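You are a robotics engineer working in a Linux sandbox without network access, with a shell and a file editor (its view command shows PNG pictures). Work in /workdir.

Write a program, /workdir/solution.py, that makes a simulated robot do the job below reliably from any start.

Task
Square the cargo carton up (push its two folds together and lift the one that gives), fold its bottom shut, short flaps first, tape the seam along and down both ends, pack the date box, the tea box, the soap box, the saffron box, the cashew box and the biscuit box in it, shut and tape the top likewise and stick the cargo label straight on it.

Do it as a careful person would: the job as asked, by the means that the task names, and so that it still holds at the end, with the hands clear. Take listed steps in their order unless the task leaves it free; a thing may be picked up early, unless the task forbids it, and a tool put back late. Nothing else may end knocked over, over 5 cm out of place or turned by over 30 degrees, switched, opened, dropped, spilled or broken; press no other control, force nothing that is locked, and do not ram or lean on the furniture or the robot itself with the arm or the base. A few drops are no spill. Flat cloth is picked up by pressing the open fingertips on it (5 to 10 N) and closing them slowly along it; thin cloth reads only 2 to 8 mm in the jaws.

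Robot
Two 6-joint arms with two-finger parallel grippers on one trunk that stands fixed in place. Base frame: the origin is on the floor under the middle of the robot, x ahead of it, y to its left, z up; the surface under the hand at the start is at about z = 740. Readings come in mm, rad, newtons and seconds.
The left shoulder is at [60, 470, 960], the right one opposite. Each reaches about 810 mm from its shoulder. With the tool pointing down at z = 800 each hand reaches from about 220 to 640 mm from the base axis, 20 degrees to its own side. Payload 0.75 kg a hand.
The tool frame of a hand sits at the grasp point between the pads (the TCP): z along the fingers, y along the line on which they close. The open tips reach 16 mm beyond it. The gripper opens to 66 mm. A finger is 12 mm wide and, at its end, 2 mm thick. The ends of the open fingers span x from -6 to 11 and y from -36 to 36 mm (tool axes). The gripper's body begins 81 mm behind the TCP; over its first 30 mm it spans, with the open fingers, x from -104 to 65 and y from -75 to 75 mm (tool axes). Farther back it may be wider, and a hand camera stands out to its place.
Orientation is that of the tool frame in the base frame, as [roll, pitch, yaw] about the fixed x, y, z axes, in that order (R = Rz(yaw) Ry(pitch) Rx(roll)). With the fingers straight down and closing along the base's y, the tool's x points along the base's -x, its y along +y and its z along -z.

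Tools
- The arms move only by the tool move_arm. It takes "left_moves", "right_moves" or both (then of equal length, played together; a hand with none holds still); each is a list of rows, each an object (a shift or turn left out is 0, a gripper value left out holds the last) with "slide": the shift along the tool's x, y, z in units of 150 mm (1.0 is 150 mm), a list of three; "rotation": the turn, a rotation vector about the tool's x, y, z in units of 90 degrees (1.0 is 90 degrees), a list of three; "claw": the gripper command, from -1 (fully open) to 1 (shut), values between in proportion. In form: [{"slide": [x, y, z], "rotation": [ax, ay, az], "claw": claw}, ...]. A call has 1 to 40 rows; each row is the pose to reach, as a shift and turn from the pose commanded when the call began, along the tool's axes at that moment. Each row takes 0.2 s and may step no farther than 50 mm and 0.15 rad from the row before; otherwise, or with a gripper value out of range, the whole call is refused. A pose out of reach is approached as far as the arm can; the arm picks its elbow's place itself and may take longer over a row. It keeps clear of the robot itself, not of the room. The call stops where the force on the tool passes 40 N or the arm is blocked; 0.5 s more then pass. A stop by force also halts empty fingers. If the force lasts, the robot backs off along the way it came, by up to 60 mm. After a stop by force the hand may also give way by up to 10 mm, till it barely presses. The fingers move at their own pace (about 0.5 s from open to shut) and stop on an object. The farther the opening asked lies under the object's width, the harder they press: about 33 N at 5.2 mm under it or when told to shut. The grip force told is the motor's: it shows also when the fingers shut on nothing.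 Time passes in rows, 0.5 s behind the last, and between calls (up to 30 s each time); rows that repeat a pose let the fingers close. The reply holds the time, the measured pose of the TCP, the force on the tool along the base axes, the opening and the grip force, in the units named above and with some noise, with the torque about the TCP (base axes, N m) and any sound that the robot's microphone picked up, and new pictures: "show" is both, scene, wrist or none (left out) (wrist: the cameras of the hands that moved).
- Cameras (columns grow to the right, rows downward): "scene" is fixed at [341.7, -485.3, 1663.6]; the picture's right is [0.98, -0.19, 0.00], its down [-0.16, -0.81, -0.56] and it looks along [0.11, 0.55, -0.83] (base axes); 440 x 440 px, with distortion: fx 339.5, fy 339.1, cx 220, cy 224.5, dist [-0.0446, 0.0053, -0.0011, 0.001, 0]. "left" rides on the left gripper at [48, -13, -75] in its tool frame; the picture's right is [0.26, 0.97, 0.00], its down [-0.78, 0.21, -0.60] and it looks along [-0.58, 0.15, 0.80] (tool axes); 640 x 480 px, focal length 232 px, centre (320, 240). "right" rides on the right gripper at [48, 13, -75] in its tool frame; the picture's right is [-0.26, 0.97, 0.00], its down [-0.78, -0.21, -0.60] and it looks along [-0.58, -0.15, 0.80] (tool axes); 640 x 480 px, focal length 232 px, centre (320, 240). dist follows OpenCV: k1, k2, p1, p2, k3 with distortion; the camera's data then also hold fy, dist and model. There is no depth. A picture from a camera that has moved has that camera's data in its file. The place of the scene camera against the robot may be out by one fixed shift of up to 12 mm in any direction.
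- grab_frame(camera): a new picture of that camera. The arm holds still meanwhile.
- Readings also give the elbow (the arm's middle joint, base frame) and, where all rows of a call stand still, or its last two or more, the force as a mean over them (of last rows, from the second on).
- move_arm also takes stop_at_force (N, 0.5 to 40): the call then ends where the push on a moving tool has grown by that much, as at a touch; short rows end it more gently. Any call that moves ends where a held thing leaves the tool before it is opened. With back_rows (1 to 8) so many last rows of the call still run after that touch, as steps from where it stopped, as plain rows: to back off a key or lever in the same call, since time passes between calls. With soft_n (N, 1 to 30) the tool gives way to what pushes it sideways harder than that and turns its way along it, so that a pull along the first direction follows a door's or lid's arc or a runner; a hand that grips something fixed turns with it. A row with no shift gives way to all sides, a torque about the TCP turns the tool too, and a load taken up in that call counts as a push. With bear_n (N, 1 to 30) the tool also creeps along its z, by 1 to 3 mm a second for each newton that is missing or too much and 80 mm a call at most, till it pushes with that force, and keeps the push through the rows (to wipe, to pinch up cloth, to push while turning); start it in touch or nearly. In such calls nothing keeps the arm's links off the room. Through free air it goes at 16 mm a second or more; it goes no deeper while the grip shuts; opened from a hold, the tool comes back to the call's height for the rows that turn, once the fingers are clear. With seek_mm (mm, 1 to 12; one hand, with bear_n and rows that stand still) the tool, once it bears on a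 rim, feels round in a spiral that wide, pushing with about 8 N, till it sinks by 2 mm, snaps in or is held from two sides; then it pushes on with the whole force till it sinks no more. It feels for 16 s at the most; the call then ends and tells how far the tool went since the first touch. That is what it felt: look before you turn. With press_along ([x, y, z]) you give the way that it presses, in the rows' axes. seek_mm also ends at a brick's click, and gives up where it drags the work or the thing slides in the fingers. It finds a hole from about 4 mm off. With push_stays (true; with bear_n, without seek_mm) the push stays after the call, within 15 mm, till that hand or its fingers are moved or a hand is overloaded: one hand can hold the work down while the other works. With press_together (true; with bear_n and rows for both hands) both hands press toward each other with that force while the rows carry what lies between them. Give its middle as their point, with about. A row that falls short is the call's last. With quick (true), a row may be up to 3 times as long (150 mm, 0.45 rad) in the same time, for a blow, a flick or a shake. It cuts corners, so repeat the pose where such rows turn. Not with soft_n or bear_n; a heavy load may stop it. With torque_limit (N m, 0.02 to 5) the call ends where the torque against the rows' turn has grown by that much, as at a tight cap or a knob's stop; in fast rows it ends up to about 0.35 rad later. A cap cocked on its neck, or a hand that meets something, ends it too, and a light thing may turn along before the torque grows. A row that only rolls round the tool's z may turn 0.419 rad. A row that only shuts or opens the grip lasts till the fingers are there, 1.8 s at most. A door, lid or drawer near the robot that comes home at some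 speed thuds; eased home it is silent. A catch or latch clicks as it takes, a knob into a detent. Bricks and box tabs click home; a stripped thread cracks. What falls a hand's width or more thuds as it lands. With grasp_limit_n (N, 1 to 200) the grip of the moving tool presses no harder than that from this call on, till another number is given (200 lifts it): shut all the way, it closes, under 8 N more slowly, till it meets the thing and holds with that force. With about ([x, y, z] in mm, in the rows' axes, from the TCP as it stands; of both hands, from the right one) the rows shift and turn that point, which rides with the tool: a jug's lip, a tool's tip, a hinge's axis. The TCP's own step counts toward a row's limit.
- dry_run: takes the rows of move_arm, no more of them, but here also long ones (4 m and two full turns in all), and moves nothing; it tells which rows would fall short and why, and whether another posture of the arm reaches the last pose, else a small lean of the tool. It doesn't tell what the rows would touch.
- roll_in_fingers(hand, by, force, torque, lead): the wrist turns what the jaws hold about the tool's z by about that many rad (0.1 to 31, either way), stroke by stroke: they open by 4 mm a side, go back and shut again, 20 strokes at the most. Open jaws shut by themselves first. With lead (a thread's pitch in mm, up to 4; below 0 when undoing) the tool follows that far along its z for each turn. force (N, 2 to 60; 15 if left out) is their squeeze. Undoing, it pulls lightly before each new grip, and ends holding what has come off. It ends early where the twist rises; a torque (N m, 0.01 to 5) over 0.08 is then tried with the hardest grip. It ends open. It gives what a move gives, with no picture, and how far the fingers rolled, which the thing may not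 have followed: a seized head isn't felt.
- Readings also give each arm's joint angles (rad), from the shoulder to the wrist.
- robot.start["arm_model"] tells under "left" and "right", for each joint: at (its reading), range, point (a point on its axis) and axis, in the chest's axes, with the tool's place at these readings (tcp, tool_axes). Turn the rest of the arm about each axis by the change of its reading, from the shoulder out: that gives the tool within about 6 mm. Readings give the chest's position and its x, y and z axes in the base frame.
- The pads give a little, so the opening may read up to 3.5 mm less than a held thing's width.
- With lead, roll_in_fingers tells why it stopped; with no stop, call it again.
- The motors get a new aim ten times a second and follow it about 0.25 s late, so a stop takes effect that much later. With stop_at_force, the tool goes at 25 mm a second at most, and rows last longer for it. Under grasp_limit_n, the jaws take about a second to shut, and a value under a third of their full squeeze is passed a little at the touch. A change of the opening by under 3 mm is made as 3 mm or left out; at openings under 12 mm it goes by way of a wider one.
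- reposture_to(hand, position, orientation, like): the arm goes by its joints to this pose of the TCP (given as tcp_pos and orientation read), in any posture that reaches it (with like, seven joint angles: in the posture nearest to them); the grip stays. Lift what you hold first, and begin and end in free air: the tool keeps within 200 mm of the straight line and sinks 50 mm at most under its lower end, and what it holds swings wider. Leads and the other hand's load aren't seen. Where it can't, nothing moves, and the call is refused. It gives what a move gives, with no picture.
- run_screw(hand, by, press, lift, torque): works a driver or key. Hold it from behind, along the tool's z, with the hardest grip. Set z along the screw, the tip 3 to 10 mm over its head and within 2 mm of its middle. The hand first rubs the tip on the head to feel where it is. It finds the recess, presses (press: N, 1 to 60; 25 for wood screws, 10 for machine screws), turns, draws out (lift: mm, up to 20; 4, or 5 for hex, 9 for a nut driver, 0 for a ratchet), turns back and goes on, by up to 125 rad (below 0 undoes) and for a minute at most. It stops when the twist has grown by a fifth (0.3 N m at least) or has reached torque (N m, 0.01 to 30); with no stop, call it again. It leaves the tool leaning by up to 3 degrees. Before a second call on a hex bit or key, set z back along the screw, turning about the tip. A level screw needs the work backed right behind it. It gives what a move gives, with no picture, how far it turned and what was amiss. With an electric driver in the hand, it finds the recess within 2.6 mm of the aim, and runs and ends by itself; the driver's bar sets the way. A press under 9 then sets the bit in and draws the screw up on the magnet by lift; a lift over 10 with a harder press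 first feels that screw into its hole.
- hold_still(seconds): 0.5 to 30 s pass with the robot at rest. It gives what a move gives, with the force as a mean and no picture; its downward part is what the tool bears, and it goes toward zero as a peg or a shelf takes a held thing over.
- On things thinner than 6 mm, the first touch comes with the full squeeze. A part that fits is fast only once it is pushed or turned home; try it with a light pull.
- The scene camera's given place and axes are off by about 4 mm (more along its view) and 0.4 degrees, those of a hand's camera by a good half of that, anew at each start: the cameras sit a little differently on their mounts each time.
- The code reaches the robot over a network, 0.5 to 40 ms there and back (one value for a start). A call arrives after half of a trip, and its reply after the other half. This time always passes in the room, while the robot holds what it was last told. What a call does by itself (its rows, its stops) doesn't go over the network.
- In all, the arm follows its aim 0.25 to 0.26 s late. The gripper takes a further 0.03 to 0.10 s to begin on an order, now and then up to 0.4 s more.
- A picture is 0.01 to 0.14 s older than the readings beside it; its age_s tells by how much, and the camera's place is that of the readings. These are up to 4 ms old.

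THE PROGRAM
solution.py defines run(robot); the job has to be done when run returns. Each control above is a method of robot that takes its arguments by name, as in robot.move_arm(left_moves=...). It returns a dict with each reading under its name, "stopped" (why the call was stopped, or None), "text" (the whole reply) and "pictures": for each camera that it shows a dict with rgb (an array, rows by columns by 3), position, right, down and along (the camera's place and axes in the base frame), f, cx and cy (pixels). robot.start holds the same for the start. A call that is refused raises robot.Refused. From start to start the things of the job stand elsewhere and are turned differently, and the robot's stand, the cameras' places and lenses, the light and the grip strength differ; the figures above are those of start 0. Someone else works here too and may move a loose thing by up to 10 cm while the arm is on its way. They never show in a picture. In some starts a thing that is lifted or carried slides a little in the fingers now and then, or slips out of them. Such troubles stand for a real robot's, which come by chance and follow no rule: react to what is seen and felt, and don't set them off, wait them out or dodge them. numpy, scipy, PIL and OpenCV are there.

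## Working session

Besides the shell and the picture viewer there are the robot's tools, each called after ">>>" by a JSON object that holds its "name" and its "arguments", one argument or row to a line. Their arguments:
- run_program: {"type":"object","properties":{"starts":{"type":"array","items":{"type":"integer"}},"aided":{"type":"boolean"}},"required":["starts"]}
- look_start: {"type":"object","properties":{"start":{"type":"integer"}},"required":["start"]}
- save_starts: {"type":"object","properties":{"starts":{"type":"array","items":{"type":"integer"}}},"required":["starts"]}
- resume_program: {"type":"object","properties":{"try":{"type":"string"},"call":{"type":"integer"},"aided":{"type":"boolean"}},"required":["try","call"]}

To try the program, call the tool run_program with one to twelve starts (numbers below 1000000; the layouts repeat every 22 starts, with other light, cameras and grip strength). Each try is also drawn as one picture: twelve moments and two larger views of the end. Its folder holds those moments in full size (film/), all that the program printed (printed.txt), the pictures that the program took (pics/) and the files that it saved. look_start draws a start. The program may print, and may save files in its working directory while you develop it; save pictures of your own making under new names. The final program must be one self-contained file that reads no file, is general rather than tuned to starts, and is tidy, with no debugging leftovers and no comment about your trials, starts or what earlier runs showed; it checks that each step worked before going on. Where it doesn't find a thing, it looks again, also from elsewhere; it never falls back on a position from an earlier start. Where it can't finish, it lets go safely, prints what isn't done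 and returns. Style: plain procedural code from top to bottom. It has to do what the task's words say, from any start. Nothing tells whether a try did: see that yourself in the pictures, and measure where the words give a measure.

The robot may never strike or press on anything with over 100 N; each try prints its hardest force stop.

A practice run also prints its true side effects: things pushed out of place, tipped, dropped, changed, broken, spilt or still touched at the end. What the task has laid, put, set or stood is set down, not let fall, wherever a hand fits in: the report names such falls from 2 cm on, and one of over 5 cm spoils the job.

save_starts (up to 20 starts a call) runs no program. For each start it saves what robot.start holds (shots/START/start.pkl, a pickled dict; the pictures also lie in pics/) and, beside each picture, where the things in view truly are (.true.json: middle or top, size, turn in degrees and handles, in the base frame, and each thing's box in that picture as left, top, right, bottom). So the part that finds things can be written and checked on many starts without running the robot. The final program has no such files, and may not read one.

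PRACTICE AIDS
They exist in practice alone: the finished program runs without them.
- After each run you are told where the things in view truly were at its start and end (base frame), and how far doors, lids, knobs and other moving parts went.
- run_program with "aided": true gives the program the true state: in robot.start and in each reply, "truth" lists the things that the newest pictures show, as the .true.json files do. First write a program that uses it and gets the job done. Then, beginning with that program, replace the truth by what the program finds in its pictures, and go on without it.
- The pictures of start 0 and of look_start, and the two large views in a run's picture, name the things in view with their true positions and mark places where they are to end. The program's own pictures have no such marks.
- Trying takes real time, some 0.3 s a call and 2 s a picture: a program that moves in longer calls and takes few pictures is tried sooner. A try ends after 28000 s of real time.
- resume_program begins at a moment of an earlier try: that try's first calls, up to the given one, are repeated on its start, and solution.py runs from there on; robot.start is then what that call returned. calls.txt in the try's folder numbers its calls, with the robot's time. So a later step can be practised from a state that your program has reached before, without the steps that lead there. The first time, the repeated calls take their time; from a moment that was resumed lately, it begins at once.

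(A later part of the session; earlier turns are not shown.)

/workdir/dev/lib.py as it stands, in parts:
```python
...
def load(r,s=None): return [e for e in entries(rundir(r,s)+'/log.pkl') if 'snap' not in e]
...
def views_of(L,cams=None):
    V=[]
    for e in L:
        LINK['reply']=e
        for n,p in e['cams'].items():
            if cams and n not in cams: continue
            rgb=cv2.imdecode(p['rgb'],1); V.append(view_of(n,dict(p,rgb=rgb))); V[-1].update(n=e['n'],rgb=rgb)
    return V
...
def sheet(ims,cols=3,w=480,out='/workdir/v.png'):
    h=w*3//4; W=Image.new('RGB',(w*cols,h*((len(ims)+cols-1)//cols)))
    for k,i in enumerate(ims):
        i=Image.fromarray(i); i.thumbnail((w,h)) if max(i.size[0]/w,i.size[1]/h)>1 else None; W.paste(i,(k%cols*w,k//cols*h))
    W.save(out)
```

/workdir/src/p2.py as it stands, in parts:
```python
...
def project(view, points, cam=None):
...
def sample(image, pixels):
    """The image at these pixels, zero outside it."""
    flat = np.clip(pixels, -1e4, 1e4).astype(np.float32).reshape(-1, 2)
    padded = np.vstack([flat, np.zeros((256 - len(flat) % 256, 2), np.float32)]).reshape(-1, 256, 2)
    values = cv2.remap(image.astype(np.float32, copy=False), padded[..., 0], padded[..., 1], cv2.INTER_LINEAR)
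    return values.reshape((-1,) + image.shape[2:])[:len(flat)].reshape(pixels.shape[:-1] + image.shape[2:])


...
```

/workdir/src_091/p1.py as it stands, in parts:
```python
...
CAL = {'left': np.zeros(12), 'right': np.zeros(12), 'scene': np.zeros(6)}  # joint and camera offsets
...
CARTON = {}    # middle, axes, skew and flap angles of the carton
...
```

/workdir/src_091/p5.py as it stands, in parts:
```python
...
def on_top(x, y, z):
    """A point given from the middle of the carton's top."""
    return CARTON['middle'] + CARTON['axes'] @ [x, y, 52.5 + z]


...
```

```bash
cd /workdir; cat src/p2.py
```

```text
# ---------------------------------------------------------------- pictures

# hue, its tolerance, least and most saturation, from the logarithms of red / green and green / blue
COLOURS = {'table': (147, 28, 0.1, 0.4), 'card': (61, 19, 0.19, 0.64), 'tape': (61, 13, 0.54, 1.4), 'brown': (58, 20, 0.19, 1.4),
           'red': (8, 14, 0.5, 9), 'date': (42, 12, 0.33, 1.1), 'tea': (140, 18, 0.45, 9), 'soap': (-17, 15, 0.2, 0.7),
           'saffron': (8, 14, 0.5, 9), 'cashew': (82, 10, 0.6, 9), 'biscuit': (-132, 20, 0.38, 9)}


def ramp(x, zero, one):
    return np.clip((x - zero) / (one - zero), 0, 1)


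def view_of(name, picture):
    """A picture with its camera's data and its hue and saturation, freed of the cast that the table shows."""
    soft = cv2.GaussianBlur(picture['rgb'].astype(np.float32), (0, 0), 0.7) + 6
    rg, gb, light = np.log(soft[..., 0] / soft[..., 1]), np.log(soft[..., 1] / soft[..., 2]), soft.max(2) - 6
    table = (rg < -0.08) & (rg > -0.4) & (gb > -0.05) & (gb < 0.3) & (light > 60)
    if table.sum() > 6000:
        CAST[name] = (np.median(rg[table]) + 0.2, np.median(gb[table]) - 0.13)
        light = light * 130 / np.clip(np.percentile(light[table], 75), 90, 190)
    rg, gb = rg - CAST[name][0], gb - CAST[name][1]
    return {'name': name, 'soft': soft, 'light': light, 'hue': np.degrees(np.arctan2(gb, rg)), 'sat': np.hypot(rg, gb), 'colours': {},
            'eye': np.array(picture['position'], float), 'axes': np.column_stack([picture['right'], picture['down'], picture['along']]),
            'focus': np.array([picture['f'], picture.get('fy', picture['f'])]), 'centre': np.array([picture['cx'], picture['cy']]) - 0.5,
            'lens': np.array(picture.get('dist', np.zeros(5)), float), 'q': joints(name) if name in HANDS else None}


def shoot(*names):
    return [view_of(name, LINK['robot'].grab_frame(camera=name)['pictures'][name]) for name in names]


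def colour(view, name):
    """How much each pixel is of a colour, from 0 to 1."""
    known, sat, light = view['colours'], view['sat'], view['light']
    if name not in known:
        if name == 'white':
            known[name] = ramp(sat, 0.15, 0.09) * ramp(light, 95, 135)
        elif name == 'dark':
            known[name] = ramp(sat, 0.2, 0.13) * ramp(light, 105, 85)
        else:
            hue, tolerance, least, most = COLOURS[name]
            known[name] = (ramp(np.abs(wrap(view['hue'] - hue)), tolerance + 4, tolerance - 4) * ramp(light, 15, 30)
                           * ramp(sat, 0.85 * least, 1.15 * least) * ramp(sat, 1.1 * most, 0.9 * most))
    return known[name]


def paint(view, names):
    return np.minimum(sum(colour(view, name) for name in names), 1).astype(np.float32)


def camera(view, cal=None):
    """The true place and axes of a view's camera."""
    offsets = (cal or CAL)[view['name']]
    eye, axes = view['eye'], view['axes']
    if view['name'] in HANDS:
        eye, axes = corrected(view['name'], view['q'], eye, axes, offsets)
    return eye + axes @ offsets[-6:-3], axes @ turn(offsets[-3:])


def project(view, points, cam=None):
    eye, axes = cam or camera(view)
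    c = (points - eye) @ axes
    depth = np.maximum(c[..., 2], 1e-3)
    x, y = c[..., 0] / depth, c[..., 1] / depth
    k1, k2, p1, p2, k3 = view['lens']
    r = np.minimum(x * x + y * y, 2.0)
    grow = 1 + r * (k1 + r * (k2 + r * k3))
    if k1:
        x, y = x * grow + 2 * p1 * x * y + p2 * (r + 2 * x * x), y * grow + p1 * (r + 2 * y * y) + 2 * p2 * x * y
    return np.where(c[..., 2:] > 15, np.stack([x, y], -1) * view['focus'] + view['centre'], -1e4)


def sample(image, pixels):
    """The image at these pixels, zero outside it."""
    flat = np.clip(pixels, -1e4, 1e4).astype(np.float32).reshape(-1, 2)
    padded = np.vstack([flat, np.zeros((256 - len(flat) % 256, 2), np.float32)]).reshape(-1, 256, 2)
    values = cv2.remap(image.astype(np.float32, copy=False), padded[..., 0], padded[..., 1], cv2.INTER_LINEAR)
    return values.reshape((-1,) + image.shape[2:])[:len(flat)].reshape(pixels.shape[:-1] + image.shape[2:])


def blacked_out(view, shapes):
    """The view without what it shows of the shapes, each given by points on its skin."""
    keep = np.ones_like(view['light'])
    for points in shapes:
        pixels = project(view, points)
        pixels = pixels[np.abs(pixels).max(1) < 5000].astype(np.int32)
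        if len(pixels):
            cv2.fillConvexPoly(keep, cv2.convexHull(pixels), 0)
    return dict(view, light=view['light'] * keep, sat=view['sat'] * keep, colours={})


def without_loads(view):
    shell = np.array([unit(np.array(way) - 1.0) for way in np.ndindex(3, 3, 3) if way != (1, 1, 1)])
    return blacked_out(view, [pose_of(hand)[0] + pose_of(hand)[1] @ ball[:3] + ball[3] * shell for hand in HANDS for ball in ARM[hand]['held']])


def look(hand, eye, target, across=(0, 0, 0)):
    """Take a picture of target from eye, or near it, aiming just past the fingers; its rows run along across."""
    mount, past_fingers = (48, 13 * MIRROR[hand], -75), frame((-0.12, 0, 1), (1, 0, 0))
    for nearer, higher in ((0, 0), (0, 40), (50, 0), (50, 60), (110, 60), (110, 130)):
        spot = eye + nearer * unit(SHOULDER[hand] - eye) + higher * UP
        poses = [at(spot, frame(target - spot, (1, 0.01, 0)) @ rz(roll) @ past_fingers.T, mount) for roll in range(0, 360, 15)]
        options = [best_run(hand, [pose]) + (pose,) for pose in poses]
        for _, run, pose in sorted(options, key=lambda x: x[0] + 6 * norm(np.cross(x[2][1][:, 1], across))):
            if run is not None and strain(run) == 0 and room_for(hand, run[0], 66) > 22:
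                travel(hand, pose, gap=None if len(ARM[hand]['held']) else 66)
                return shoot(hand)
    return []


# ---------------------------------------------------------------- fitting models to pictures

def on_blocks(blocks, marks, shift=0):
    """The points of marks: rows of block number, place in the block, way along its edge, way outwards."""
    c, R, half = (np.array(x)[marks[:, 0].astype(int)] for x in zip(*blocks))
    return c + np.einsum('nij,nj->ni', R, marks[:, 1:4] * half + shift)


def covered(blocks, eye, points, within=np.inf):
    """Whether a block lies on the ray from eye through each point, within so many times the point's distance."""
    hit = np.zeros(len(points), bool)
    for c, R, half in blocks:
        start, way = (eye - c) @ R, (points - eye) @ R + 1e-9
        a, b = (-half - start) / way, (half - start) / way
        enter, leave = np.minimum(a, b).max(1), np.maximum(a, b).min(1)
        hit |= (enter < leave) & (enter > 0) & (enter < within)
    return hit


def outline(blocks, eye, spacing):
    """Marks on the outline of the blocks as seen from eye."""
    marks = []
    for number, (c, R, half) in enumerate(blocks):
        seen_from = (eye - c) @ R
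        for k in np.flatnonzero(half >= 4):
            i, j = (k + 1) % 3, (k + 2) % 3
            for si, sj in ((1, 1), (1, -1), (-1, 1), (-1, -1)):
                if (si * seen_from[i] > half[i]) != (sj * seen_from[j] > half[j]):
                    n = max(2, int(2 * half[k] / spacing))
                    edge = np.zeros((n, 10))
                    edge[:, [0, 1 + i, 1 + j, 4 + k, 7 + i, 7 + j]] = number, si, sj, 1, si, sj
                    edge[:, 1 + k] = (2 * np.arange(n) + 1) / n - 1
                    marks.append(edge)
    marks = np.vstack(marks)
    return marks[~covered(blocks, eye, on_blocks(blocks, marks, marks[:, 7:] * 2.5))]


def outline_pixels(view, cam, blocks, spacing):
    """The outline's marks, their pixels and the outward directions there."""
    marks = outline(blocks, cam[0], spacing)
    pixels, along, out = (project(view, on_blocks(blocks, marks, shift), cam) for shift in (0, marks[:, 4:7], marks[:, 7:]))
    normals = (along - pixels)[:, ::-1] * [1, -1]
    normals *= np.sign(((out - pixels) * normals).sum(1))[:, None] / (np.linalg.norm(normals, axis=1, keepdims=True) + 1e-9)
    return marks, pixels, normals


def find_edges(view, cam, blocks, masks, reach, spacing):
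    """For each mark of the outline, the nearest change from the inside to the outside colour within reach."""
    marks, pixels, normals = outline_pixels(view, cam, blocks, spacing)
    offsets = np.arange(-reach - 5, reach + 5.1)
    inner, outer = (sample(mask, pixels[:, None] + offsets[:, None] * normals[:, None]) for mask in masks)
    n = len(offsets) - 10
    score = np.minimum(sum(inner[:, k:k + n] for k in (1, 2, 3)), sum(outer[:, k:k + n] for k in (7, 8, 9))) / 3
    best = np.argmax(score - 0.15 * np.abs(offsets[5:-5]) / reach, 1)
    found = score[np.arange(len(best)), best] > 0.7
    marks, normals, pixels = marks[found], normals[found], (pixels + normals * offsets[5 + best][:, None])[found]
    fine = np.arange(-4.5, 4.6, 0.5)
    shades = sample(view['soft'], pixels[:, None] + fine[:, None] * normals[:, None])
    change = np.maximum(np.einsum('nkc,nc->nk', np.diff(shades, axis=1), shades[:, -3:].mean(1) - shades[:, :3].mean(1)), 0) ** 3
    return marks, normals, pixels + normals * ((change @ (fine[1:] - 0.25)) / (change.sum(1) + 1e-9))[:, None]


def fit(views, model, guess, doubt, masks, reaches, spacing=8.0, cameras=None):
    """The values near guess for which the blocks of model(values) have the outline that the views show."""
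    guess, doubt = np.array(guess, float), np.array(doubt, float)
    if not views:
        return guess
    fixed = [camera(view) for view in views]
    cameras = cameras or (lambda values: fixed)
    sides = [masks(view) for view in views]
    change = np.zeros(len(guess))
    for reach in reaches:
        values = guess + change * doubt
        edges = [find_edges(view, cam, model(values), side, reach, spacing) for view, cam, side in zip(views, cameras(values), sides)]

        def misses(trial):
            blocks = model(guess + trial * doubt)
            miss = np.concatenate([((project(view, on_blocks(blocks, marks), cam) - pixels) * normals).sum(1)
                                   for view, cam, (marks, normals, pixels) in zip(views, cameras(guess + trial * doubt), edges)])
            return np.r_[np.sign(miss) * np.sqrt(np.log1p((miss / (0.15 * reach + 0.3)) ** 2)) / 2, trial]

        change = least_squares(misses, change, max_nfev=12).x
    return guess + change * doubt


def agreement(views, blocks, masks, spacing=8.0):
    """The share of the outline that the views bear out, of all that they show of it."""
    right = wrong = 0
    for view in views:
        inside, outside = masks(view)
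        marks, pixels, normals = outline_pixels(view, camera(view), blocks, spacing)
        inner, outer = pixels - 3.5 * normals, pixels + 3.5 * normals
        right += np.minimum(sample(inside, inner), sample(np.maximum(outside, 0.6 * (1 - inside)), outer)).sum()
        wrong += np.maximum(sample(outside - colour(view, 'dark'), inner), sample(inside, outer)).sum()
    return right / (right + wrong + 4)


def search(views, blocks, shade, headings, centre=(520, 0), radius=(380, 760)):
    """The place (x, y, heading) on the table at which the blocks lie most on, and least beside, the shade."""
    extent = max(norm(c[:2]) + norm((np.abs(R) @ half)[:2]) for c, R, half in blocks)
    cell = 4.0 if extent < 120 else 7.0
    low = min(c[2] - np.abs(R[2]) @ half for c, R, half in blocks)
    high = max(c[2] + np.abs(R[2]) @ half for c, R, half in blocks)
    margin = math.ceil((extent + 20) / cell)

    def grid(middle, cells, z):
        x, y = np.meshgrid(*(m + cell * np.arange(-n, n + 1) for m, n in zip(middle, cells)), indexing='ij')
        return np.stack([x, y, np.full_like(x, z)], -1)

    heights = np.linspace(low + 1, high - 1, 1 + min(3, int((high - low) / 15)))[::-1]
    cells = [int(r / cell) + margin for r in radius]
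    plans = []
    for z in heights:
        pixels = [project(view, grid(centre, cells, TABLE + z)) for view in views]
        seen = sum(sample(1 - 0.9 * colour(view, 'dark'), p) for view, p in zip(views, pixels))
        plans.append((sum(sample(shade(view), p) for view, p in zip(views, pixels)) / (seen + 0.3)).astype(np.float32))
    best = (-np.inf, None)
    for angle in headings:
        away = np.array([distances(grid((0, 0), (margin, margin), z).reshape(-1, 3) @ rz(angle), blocks) for z in heights])
        on, beside = away < cell / 2, (away > cell) & (away < 20)
        kernels = (on / on.sum() - 0.5 * beside / beside.sum()).reshape(-1, 2 * margin + 1, 2 * margin + 1).astype(np.float32)
        score = sum(cv2.filter2D(plan, -1, kernel) for plan, kernel in zip(plans, kernels))[margin:-margin, margin:-margin]
        spot = np.unravel_index(np.argmax(score), score.shape)
        if score[spot] > best[0]:
            best = (score[spot], np.r_[centre + cell * (np.array(spot) + margin - cells), angle])
    return best[1]


# ---------------------------------------------------------------- the things

BOXES = {'date': (100, 55, 36), 'tea': (90, 52, 40), 'soap': (85, 52, 30),
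         'saffron': (60, 45, 22), 'cashew': (85, 50, 38), 'biscuit': (95, 48, 35)}
LABEL_HEIGHT = 75.0
LABEL = [block((0, 0, LABEL_HEIGHT), np.eye(3), (57, 38, 0.2))]
FEEDER = [block((26, 0, 37), np.eye(3), (60, 60, 38))]
LEAFLET = [block((66, 0, 133), ry(26.5), (0.5, 210, 148))]
HUB, ROLLER = np.array([125, 26.4, 0]), np.array([230.4, -35, 0])  # from the middle of the gun's handle
HANDLE = [block((0, 0, 0), np.eye(3), (65, 9.5, 15.5))]
ROLL = [block(HUB, rz(a), (53.5, 7, 25)) for a in range(0, 180, 15)]
HUB_FACE = [block(HUB + 24 * UP, rz(a), (37.7, 5, 1)) for a in range(0, 180, 15)]
NOSE = [block((205, -22, 0), rz(-25), (38, 13, 27))]
PLATE = [block((100, 12, -28), np.eye(3), (47, 29, 1))]
GUN_LIES = [(np.eye(3), 29.0), (ry(-21) @ rx(-90), 53.5), (ry(-4) @ rx(180), 29.0)]  # flat, on edge, upside down: axes and hub's height
LYING = np.array([[0.0, 0, -1], [1, 0, 0], [0, -1, 0]])  # the carton's axes while its bottom faces the robot
FLAT_SKEW = 88.0


def side_of(skew, k):
    """Side k of the carton in its own frame: middle, outward way, half length and half height."""
    s = 1 if k < 2 else -1
    if k % 2:
        out, middle = np.array([0.0, s, 0]), s * 85 * np.array([sin(skew), cos(skew), 0])
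    else:
        out, middle = s * np.array([cos(skew), -sin(skew), 0]), np.array([s * 120.0, 0, 0])
    return middle + 1.75 * out, out, (85, 120)[k % 2], (46.8, 50.8)[k % 2]


def carton_blocks(middle, axes, skew, upper=(0, 0, 0, 0), lower=(0, 0, 0, 0)):
    """Walls and flaps; a flap is at 0 degrees in line with its wall and at 90 when shut."""
    blocks = []
    for k in range(4):
        wall, out, length, height = side_of(skew, k)
        along = np.array([-out[1], out[0], 0])
        blocks.append(block(middle + axes @ wall, axes @ np.column_stack([out, along, UP]), (1.75, length, height)))
        for s, angle in ((1, upper[k]), (-1, lower[k])):
            way, face = s * cos(angle) * UP - sin(angle) * out, s * sin(angle) * UP + cos(angle) * out
            flap = wall + s * height * UP + 43 * way + 1.75 * (face - out)
            blocks.append(block(middle + axes @ flap, axes @ np.column_stack([s * face, along, way]), (1.75, length - 2, 43)))
    return blocks


def lying(x, y, angle, skew):
    """Middle, axes and skew of the carton when it lies on the long wall whose middle is at x, y."""
    axes = rz(angle) @ LYING
    return np.array([x, y, TABLE + 1.75]) - axes @ side_of(skew, 1)[0], axes, skew


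def box_blocks(size):
    return [block((0, 0, size[2] / 2), np.eye(3), np.array(size) / 2)]


def flat_blocks(skew):
    return [(c - TABLE * UP, R, half) for c, R, half in carton_blocks(*lying(0, 0, 0, skew))]


def gun_blocks(parts, lie=0):
    """Parts of the gun, given from the point of the table under its hub."""
    axes, height = GUN_LIES[lie]
    return [(axes @ (c - HUB) + height * UP, axes @ R, half) for c, R, half in parts]


def on_table(view):
    """Masks for the inside and outside of anything coloured that stands on the table."""
    return 1 - paint(view, ('table', 'dark')), colour(view, 'table')


def card_on_table(view):
    return colour(view, 'brown'), colour(view, 'table')


def card_in_room(view):
    return colour(view, 'brown'), paint(view, ('table', 'white'))


def red_on_rest(view):
    return colour(view, 'red'), 1 - colour(view, 'red')


def gun_on_table(view):
    return paint(view, ('red', 'brown')), paint(view, ('table', 'white'))


def white_on_rest(view):
    return colour(view, 'white'), 1 - colour(view, 'white')


def white_on_table(view):
    return colour(view, 'white'), colour(view, 'table')


def share_of(views, colours, points):
    """The share of these points that the views show in the colours, of those that no arm hides."""
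    pixels = [project(view, points) for view in views]
    return (sum(sample(paint(view, colours), p).sum() for view, p in zip(views, pixels))
            / (sum(sample(1 - colour(view, 'dark'), p).sum() for view, p in zip(views, pixels)) + 0.1 * len(points)))


def points_of(blocks, heights=(-1, 0, 1), count=5):
    grid = np.array([(x, y, z) for x in np.linspace(-1, 1, count) for y in np.linspace(-1, 1, count) for z in heights])
    return np.vstack([c + (grid * half) @ R.T for c, R, half in blocks])


def find(views, blocks, colours, own, masks, headings, near=None, others=()):
    """How well the views bear a thing out, and its place: looked for at near first, then all round the other blocks."""
    def shade(view):
        return paint(view, colours) - masks(view)[1]

    best = (0.0, near)
    areas = [] if near is None else [(near[2] + np.arange(-swing, swing + 1, 6), near[:2], (far, far)) for far, swing in ((24, 30), (0, 0), (130, 30))]
    for area in areas + [(headings,)] if views else ():
        hidden = [] if area[1:] else [points_of([(c, R, half + 6)], (-1, 1), 3) for c, R, half in others]
        place = search([blacked_out(view, hidden) for view in views] if hidden else views, blocks, shade, *area)
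        place = fit(views, lambda values: placed(blocks, values), place, (10, 10, 10), masks, (10, 5, 3), 5.0)
        found = placed(blocks, place)
        shares = [share_of(views, names, points_of([b], (0, 1), 12)) for b, names in zip(found[:4:3], (colours[:1], colours))]
        score = agreement(views, found, masks, 5.0) * min(1, min(shares) / own)
        best = max((score, place), best, key=lambda x: x[0])
        if score > 0.7:
            break
    return best
```

```bash
cd /workdir; cat dev/harness.py | cut -c1-220; for s in 80 85 84; do echo == $s; python3 dev/v.py 092 $s 150 300 gun | grep -o 'tape gun=[^w]*t[-0-9]*' | awk '{print}' | head -14; done
```

```text
# ================================================================ DEV HARNESS
import pickle, sys, time, glob, traceback, copy
np.set_printoptions(precision=1, suppress=True, linewidth=220)
H = {'n': 0, 'stage': '', 'truth': {}, 'fresh': {}, 'gauge': np.zeros(3), 'clock': 0}
STD = ('mean force', 'stops so far', 'stopped in row', 'tcp_pos', 'orientation', 'wrist_force', 'moment', 'finger_gap', 'finger_force', 'joint angles', 'elbow', 'joints allow', 'chest', 'clock')
STATE = ('ARM', 'CAL', 'CAST', 'ROOM', 'PLACE', 'LIE', 'CARTON', 'GUN')
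SKIP = ('play', 'glide', 'glide_both', 'grip', 'call', 'where', '<listcomp>', '<lambda>', 'run', '<module>', 'wait', 'shoot', 'say', 'wrapped', 'record', 'roll')
def where():
    st = [f for f in traceback.extract_stack()[:-1] if f.filename == traceback.extract_stack()[-1].filename and f.name not in SKIP]
    return '/'.join(f.name for f in st[-3:]) + (':%d' % st[-1].lineno if st else '')
def say(*a):
    with open('out.txt', 'a') as f: print('%d' % H['n'], *a, file=f)
def dump(e):
    with open('log.pkl', 'ab') as f: pickle.dump(e, f)
def record(name, r, k):
    for t in r.get('truth', []): H['truth'][t['name']] = t; H['fresh'][t['name']] = H['n']
    e = {x: v for x, v in r.items() if x != 'pictures'}
    e['cams'] = {c: dict(p, rgb=cv2.imencode('.png', p['rgb'], [cv2.IMWRITE_PNG_COMPRESSION, 1])[1]) for c, p in r.get('pictures', {}).items()}
    e.update(n=H['n'], call=name, tag=where(), stage=H['stage'], cal=dict(CAL), aim={h: ARM[h].get('aim') for h in ARM}, held={h: ARM[h].get('held') for h in ARM}, carton=copy.deepcopy(CARTON), gun=copy.deepcopy(GUN), pl
    if 'clock' not in e:
        e.update({x: v for x, v in LINK['reply'].items() if x.startswith(('left_', 'right_', 'clock'))})
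    H['clock'] = e['clock']; dump(e)
    extra = [l for l in r.get('text', '').split('\n') if l and not any(s in l for s in STD)] if name != 'grab_frame' and name != 'start' else []
    if extra and not all('rip' in x for x in extra) or r.get('stopped'): say('!!', e['tag'], r.get('stopped'), ' | '.join(extra)[:230])
class Proxy:
    def __init__(s, robot): s.robot = robot; s.start = robot.start; s.Refused = robot.Refused
    def __getattr__(s, name):
        def call(**k):
            if name == 'move_arm' and 'show' not in k:
                w = where()
                for key, cams in SHOW.items():
                    if key in w or key == H['stage']: k['show'] = cams
            try: r = getattr(s.robot, name)(**k)
            except s.Refused as e:
                say('REFUSED', where(), e); raise
            H['n'] += 1; record(name, r, k); return r
        return call
_need = need
def need(condition, trouble):
    if not condition: say('NEED', where(), trouble)
    _need(condition, trouble)
def snapshot(name):
    dump({'snap': name, 'n': H['n'], 'state': copy.deepcopy({k: globals()[k] for k in STATE}), 'H': copy.deepcopy(H), 'reply': {k: v for k, v in LINK['reply'].items() if k != 'pictures'}})
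def entries(path):
    with open(path, 'rb') as f:
        while True:
            try: yield pickle.load(f)
            except EOFError: return
def staged(name, step):
    def wrapped():
        H['stage'] = name; say('==', name, '%.0f s' % H['clock']); snapshot(name); t = time.process_time()
        if name == STOP: raise KeyboardInterrupt
        try: step()
        except RuntimeError: raise
        except Exception: say(traceback.format_exc()[-700:]); raise
    return wrapped
_run = run
def run(robot):
    STEPS[:] = list(zip('survey square stand shut1 tape1 flip pack slide shut2 tape2 label home'.split(), [s for _, s in STEPS]))
    robot = Proxy(robot); LINK['reply'] = robot.start
    if RESUME:
        e = [e for e in entries(glob.glob('/workdir/runs/%s*/log.pkl' % RESUME[0])[0]) if e.get('snap') == RESUME[1]][-1]
        for k in STATE: globals()[k].update(e['state'].get(k, {}))
        H.update(e['H']); robot.start = e['reply']; del STEPS[:[n for n, _ in STEPS].index(RESUME[1])]
    else:
        record('start', robot.start, {})
        for k in EXP:
            if norm(np.array(pickle.load(open('/workdir/shots/%d/start.pkl' % k, 'rb'))['right_tcp_pos']) - robot.start['right_tcp_pos']) < 1.5: EXP[k]()
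    STEPS[:] = [(n, staged(n, s)) for n, s in STEPS]
    try: _run(robot)
    except KeyboardInterrupt: pass
    say('== end %.0f s, cpu %.0f' % (H['clock'], time.process_time())); snapshot('end')
== 80
== 85
== 84
```

View /workdir/runs/092_start80/film/08_413s.png

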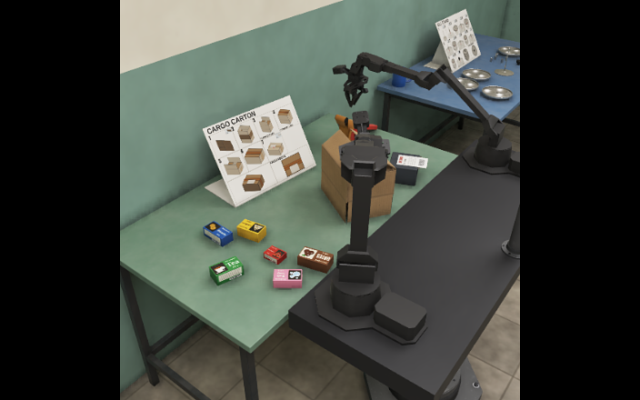

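```bash
cd /workdir; cat dev/probes.py | cut -c1-200 | head -50; cat > dev/g.py <<'E'
import sys; exec(open('/workdir/dev/lib.py').read())
for s in sys.argv[2].split(','):
    L=load(sys.argv[1],s); old=None; print('==',s)
    for e in L:
        for t in e.get('truth',[]):
            if 'gun' in t['name']:
                v=(tuple(np.round(np.array(t.get('centre'))/3)*3),round(t['yaw']/2)*2,round(t.get('tilt',0)/3)*3)
                if v!=old and e['n']>150 and 'shoot' not in e['tag'] and e['call']=='grab_frame': print(e['n'],e['tag'].split('/')[-2:],np.round(t['centre']),round(t['yaw']),round(t.get('tilt',0)),'lie',e.get('lie',{}).get('gun')); old=v
E
python3 dev/g.py 092 80,85,84 | cut -c1-120
```

```text
def tr(name): return H['truth'].get(name) if H['n'] - H['fresh'].get(name, -99) < 6 else None
_cal = calibrate
def calibrate():
    _cal(); t = H['truth'].get('cargo carton')
    if t: H['gauge'] = np.r_[np.array(t['centre'][:2]) - PLACE['carton'][:2], 0]; say('gauge', H['gauge'])
_see = see_carton
def see_carton(*a, **k):
    before = CARTON['middle'], heading(CARTON['axes']); r = _see(*a, **k); t = tr('cargo carton'); err = ''
    if t:
        w = [CARTON['middle'] + CARTON['axes'] @ side_of(CARTON['skew'], i)[0] + H['gauge'] - t['centre'] for i in (1, 3)]
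        walls = [x['now'] if 'back' not in n else 180 - x['now'] for n, x in H['truth'].items() if n.endswith('wall') and tr(n)]
        err = 'err %s %.1f true wall %s tilt %s' % (min(w, key=norm), wrap(heading(CARTON['axes']) - t['yaw'], 180), walls[:1], t['tilt'])
    say('see', where().split('/')[-2], CARTON['middle'], '%.0f skew %.0f' % (heading(CARTON['axes']), CARTON['skew']), np.round(r).astype(int), 'moved %.0f' % norm(before[0] - CARTON['middle']), err,
        ' '.join(''.join(w[0] for w in n.split()[2:4]) + '%.0f' % x['now'] for n, x in H['truth'].items() if n.endswith('flap') and tr(n) and abs(x['now']) > 3))
    return r
_locate = locate
def locate(name, *a, **k):
    n0 = H['n']; r = _locate(name, *a, **k); t = H['truth'].get({'gun': 'red tape gun', 'label': 'cargo label', 'carton': 'cargo carton'}.get(name, name + ' box')); err = np.zeros(3)
    if t: err = np.r_[PLACE[name][:2] + H['gauge'][:2] - (np.array(t['handles'][0]) + rz(PLACE[name][2]) @ HUB if name == 'gun' else t['centre'])[:2], wrap(PLACE[name][2] - t['yaw'] - 90 * (name in ('
    if H['n'] > n0 or norm(err) > 7 or 6 < r < np.inf: say('locate', name, PLACE[name], 'off %.0f' % r, 'err', err, 'calls', H['n'] - n0)
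    return r
_drag = drag
def drag(name, goal, *a):
    say('drag', name, PLACE[name], goal); _drag(name, goal, *a)
def brief(n):
    t = H['truth'].get(n); return t and '%s %s y%.0f t%.0f (%d ago)' % (n[:12], t['centre'], t['yaw'], t['tilt'], H['n'] - H['fresh'][n])
_agree = agreement
def agreement(*a):
    H['score'] = _agree(*a); return H['score']
_sg = see_gun
def see_gun():
    r = _sg(); t = tr('red tape gun'); p, R, _ = pose_of('right')
    say('gun', GUN['values'], 'score %.2f gap %.0f' % (H['score'], gap_of('right')), t and (R @ GUN['axes']).T @ (p + R @ (GUN['roller'] - GUN['axes'] @ ROLLER) + H['gauge'] - t['handles'][0])); retur
_roll = roll
def roll(*a, **k):
    r = _roll(*a, **k); x = LINK['reply']['text']
    say('roll', np.array(a[-1]).round().astype(int), r.round().astype(int), 'F', (np.array(LINK['reply']['right_wrist_force']) @ CARTON['axes']).round().astype(int), 'rip' * x.count('rip'), 'SNAP' * (
_share = share_of
def share_of(views, colours, points):
    r = _share(views, colours, points); H.setdefault('shares', []).append(round(float(r), 2)); return r
_th = tape_holds
def tape_holds():
    H['shares'] = []; r = _th(); say('tape', r, H['shares'][-14:]); return r
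_lb = lay_box
def lay_box(*a):
    H['laid'] = _lb(*a); return H['laid']
_li = look_inside
def look_inside(n, bases):
    r = _li(n, bases); t = H['truth'].get(n + ' box')
    say('laid', n, H['laid'], (100 * r).round().astype(int), t and '%s y%.0f t%.0f' % (((np.array(t['centre']) - H['gauge'] - on_top(0, 0, 0)) @ CARTON['axes']).round(), wrap(t['yaw'] - heading(CARTON
== 80
163 ['look_at', 'look:605'] [ 612. -454.  789.] 107 90 lie None
186 ['drag', 'drag:1098'] [ 661. -439.  789.] 88 90 lie None
195 ['drag', 'drag:1098'] [ 714. -439.  789.] 72 90 lie None
209 ['drag', 'drag:1098'] [ 709. -438.  789.] 74 90 lie None
223 ['drag', 'drag:1098'] [ 765. -456.  789.] 64 90 lie None
235 ['drag', 'drag:1098'] [ 760. -453.  789.] 66 90 lie None
== 85
151 ['drag', 'drag:1098'] [ 617. -448.  769.] 81 0 lie None
160 ['drag', 'drag:1098'] [ 588. -435.  769.] 76 0 lie None
171 ['see_gun', 'see_gun:1485'] [ 585. -436.  903.] 77 14 lie None
181 ['tape_seam', 'put_gun_down:1547'] [ 663. -436.  789.] 128 90 lie None
198 ['drag', 'drag:1098'] [ 716. -392.  789.] 128 90 lie None
207 ['drag', 'drag:1098'] [ 771. -351.  789.] 127 90 lie None
235 ['drag', 'drag:1098'] [ 789. -338.  794.] 119 66 lie None
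238 ['drag', 'come_over:977'] [ 789. -332.  796.] 116 62 lie None
241 ['look_at', 'look:605'] [ 791. -333.  793.] 113 59 lie None
252 ['drag', 'come_over:977'] [ 793. -332.  793.] 112 58 lie None
255 ['look_at', 'look:605'] [ 794. -331.  793.] 112 57 lie None
== 84
151 ['see_gun', 'see_gun:1485'] [ 524. -391.  913.] 89 3 lie None
164 ['look_at', 'look:605'] [ 634. -184.  817.] 170 90 lie None
263 ['drag', 'drag:1098'] [ 649. -132.  817.] 157 90 lie None
327 ['drag', 'drag:1098'] [675. -80. 817.] 137 90 lie None
391 ['drag', 'drag:1098'] [ 673. -118.  801.] 110 90 lie None
```

```bash
cd /workdir; cat dev/lib.py | cut -c1-200; python3 dev/g.py 090 $(ls runs | grep ^090 | sed 's/.*start//' | paste -sd,) | grep -E ' 90 lie|==' | cut -c1-120 | head -20;  python3 dev/g.py 092 79,82,83,88,89,90 | grep -E ' (9[0-9]|8[0-9]) lie|==' | cut -c1-120 | head -20
```

```text
import pickle,glob,json,time,sys,os
for _f in sorted(glob.glob('/workdir/src/p*.py')): exec(compile(open(_f).read(),_f,'exec'))
from PIL import Image, ImageDraw
np.set_printoptions(precision=1,suppress=True,linewidth=200)
def entries(path):
    with open(path,'rb') as f:
        while True:
            try: yield pickle.load(f)
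            except EOFError: return
def rundir(r,s=None):
    if r=='-': r=sorted(glob.glob('/workdir/runs/*'))[-1].split('/')[-1][:3]
    return glob.glob('/workdir/runs/%s_start%s'%(r,'*' if s is None else s))[0]
def starts(r): return sorted(int(d.split('start')[1]) for d in glob.glob('/workdir/runs/%s_start*'%rundir(r).split('/')[-1][:3]))
def load(r,s=None): return [e for e in entries(rundir(r,s)+'/log.pkl') if 'snap' not in e]
def snap(r,s,name):
    e=[e for e in entries(rundir(r,s)+'/log.pkl') if e.get('snap')==name][-1]
    for k,v in e['state'].items(): globals()[k].clear(); globals()[k].update(v)
    LINK['reply']=e['reply']; return e
def views_of(L,cams=None):
    V=[]
    for e in L:
        LINK['reply']=e
        for n,p in e['cams'].items():
            if cams and n not in cams: continue
            rgb=cv2.imdecode(p['rgb'],1); V.append(view_of(n,dict(p,rgb=rgb))); V[-1].update(n=e['n'],rgb=rgb)
    return V
def truths(L):
    T={}
    for e in L: T.update({t['name']:t for t in e.get('truth',[])})
    return T
def draw(v,blocks=(),masks=None):
    im=v['rgb'].copy()
    if masks:
        a,b=masks(v); im=(im*0.5+np.stack([a*127,b*0,b*127],-1)).astype(np.uint8)
    if len(blocks):
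        for u in outline_pixels(v,camera(v),blocks,4)[1]:
            if abs(u).max()<3000: cv2.circle(im,(int(u[0]*16),int(u[1]*16)),12,(255,255,0),-1,cv2.LINE_AA,4)
    cv2.putText(im,'%d %s'%(v['n'],v['name']),(5,22),0,0.7,(255,255,255),2); return im
def sheet(ims,cols=3,w=480,out='/workdir/v.png'):
    h=w*3//4; W=Image.new('RGB',(w*cols,h*((len(ims)+cols-1)//cols)))
    for k,i in enumerate(ims):
        i=Image.fromarray(i); i.thumbnail((w,h)) if max(i.size[0]/w,i.size[1]/h)>1 else None; W.paste(i,(k%cols*w,k//cols*h))
    W.save(out)
== 46
208 ['see_gun', 'see_gun:1454'] [ 549. -132. 1116.] -32 90 lie None
226 ['see_gun', 'see_gun:1454'] [ 393.  -48. 1088.] -34 90 lie None
== 53
== 55
218 ['see_gun', 'see_gun:1454'] [ 393.  -46. 1088.] -37 90 lie None
== 56
242 ['see_carton', 'see_carton:1032'] [ 565. -139. 1027.] -37 90 lie None
248 ['see_gun', 'see_gun:1454'] [ 513. -115. 1102.] -39 90 lie None
253 ['see_gun', 'see_gun:1454'] [ 410.  -48. 1088.] -37 90 lie None
269 ['tape_seam', 'put_gun_down:1513'] [357.  41. 827.] 40 90 lie None
== 57
182 ['see_gun', 'see_gun:1454'] [ 547. -141. 1105.] -31 90 lie None
183 ['see_carton', 'see_carton:1032'] [ 547. -141. 1106.] -31 90 lie None
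200 ['see_gun', 'see_gun:1454'] [ 393.  -55. 1088.] -32 90 lie None
== 58
199 ['see_gun', 'see_gun:1454'] [ 496. -107. 1101.] -38 90 lie None
== 59
199 ['see_gun', 'see_gun:1454'] [ 551. -133. 1106.] -33 90 lie None
212 ['see_gun', 'see_gun:1454'] [ 500. -106. 1103.] -36 90 lie None
== 79
203 ['see_gun', 'see_gun:1485'] [ 549. -128. 1107.] -36 89 lie None
210 ['see_carton', 'see_carton:1035'] [ 542. -129. 1026.] -38 89 lie None
216 ['see_gun', 'see_gun:1485'] [ 498. -104. 1103.] -35 89 lie None
221 ['see_gun', 'see_gun:1485'] [ 394.  -44. 1088.] -37 89 lie None
== 82
272 ['see_gun', 'see_gun:1485'] [ 544. -146. 1106.] -32 91 lie None
279 ['see_carton', 'see_carton:1035'] [ 539. -141. 1026.] -41 89 lie None
285 ['see_gun', 'see_gun:1485'] [ 493. -116. 1103.] -40 89 lie None
290 ['see_gun', 'see_gun:1485'] [ 392.  -48. 1088.] -41 89 lie None
== 83
437 ['see_gun', 'see_gun:1485'] [ 554. -130. 1100.] -35 89 lie None
444 ['see_carton', 'see_carton:1035'] [ 543. -129. 1028.] -35 90 lie None
450 ['see_gun', 'see_gun:1485'] [ 499. -103. 1102.] -34 90 lie None
455 ['see_gun', 'see_gun:1485'] [ 397.  -43. 1088.] -35 89 lie None
== 88
179 ['tape_seam', 'put_gun_down:1547'] [ 668. -423.  789.] 111 90 lie None
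262 ['tape_seam', 'put_gun_down:1547'] [ 608. -314.  789.] 109 90 lie None
304 ['see_gun', 'see_gun:1485'] [ 545. -123. 1104.] -25 92 lie None
305 ['see_carton', 'see_carton:1035'] [ 545. -124. 1105.] -26 91 lie None
```

```bash
cd /workdir; cat > dev/t30.py <<'E'
import sys; exec(open('/workdir/dev/lib.py').read())
L=load(sys.argv[1],sys.argv[2]); n0,n1=int(sys.argv[3]),int(sys.argv[4])
E=[e for e in L if n0<=e['n']<=n1 and e['cams']]
CAL.update(E[-1]['cal']); CARTON.update(E[-1]['carton'])
V=views_of(E); ims=[]
for v in V:
    im=v['rgb'].copy()
    P=np.array([on_top(x + dx, y, 0) for x in (-115, -55, 5, 65) for dx in range(0, 51, 10) for y in (-9, 9)])
    px=project(v,P)
    for u in px:
        if abs(u).max()<3000: cv2.circle(im,(int(u[0]),int(u[1])),1,(255,255,0),-1)
    print(v['n'],v['name'],np.round(sample(v['sat'],px)[::4]*100),np.round(sample(v['hue'],px)[::4]))
    ims.append(im)
sheet([ims[0],ims[1],ims[-1]],3,520)
E
python3 dev/t30.py 092 81 285 292
```

```text
286 left [49. 61. 63. 63. 64. 64. 65. 67. 67. 70. 72. 74.] [73. 72. 73. 72. 71. 71. 70. 70. 69. 69. 68. 69.]
288 right [ 9. 11. 18. 29. 39. 46. 49. 55. 56. 52. 48. 45.] [88. 80. 74. 71. 69. 68. 68. 67. 67. 67. 67. 69.]
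289 scene [64. 15.  3.  4.  3.  3.  1.  4.  2.  5.  8.  7.] [ 66.  65.  78. 108. 110. 131. 107.  82. 125. 102.  97.  90.]
290 left [46. 59. 60. 62. 62. 64. 64. 67. 68. 68. 71. 72.] [73. 72. 71. 71. 70. 70. 70. 69. 69. 68. 68. 68.]
291 right [ 9. 11. 18. 29. 39. 46. 49. 55. 55. 51. 48. 43.] [87. 81. 73. 70. 69. 69. 68. 67. 67. 67. 67. 68.]
292 scene [64. 15.  3.  4.  2.  2.  2.  4.  1.  5.  7.  7.] [ 66.  61.  93.  94. 106. 132.  92.  83. 102. 103.  91.  92.]
```

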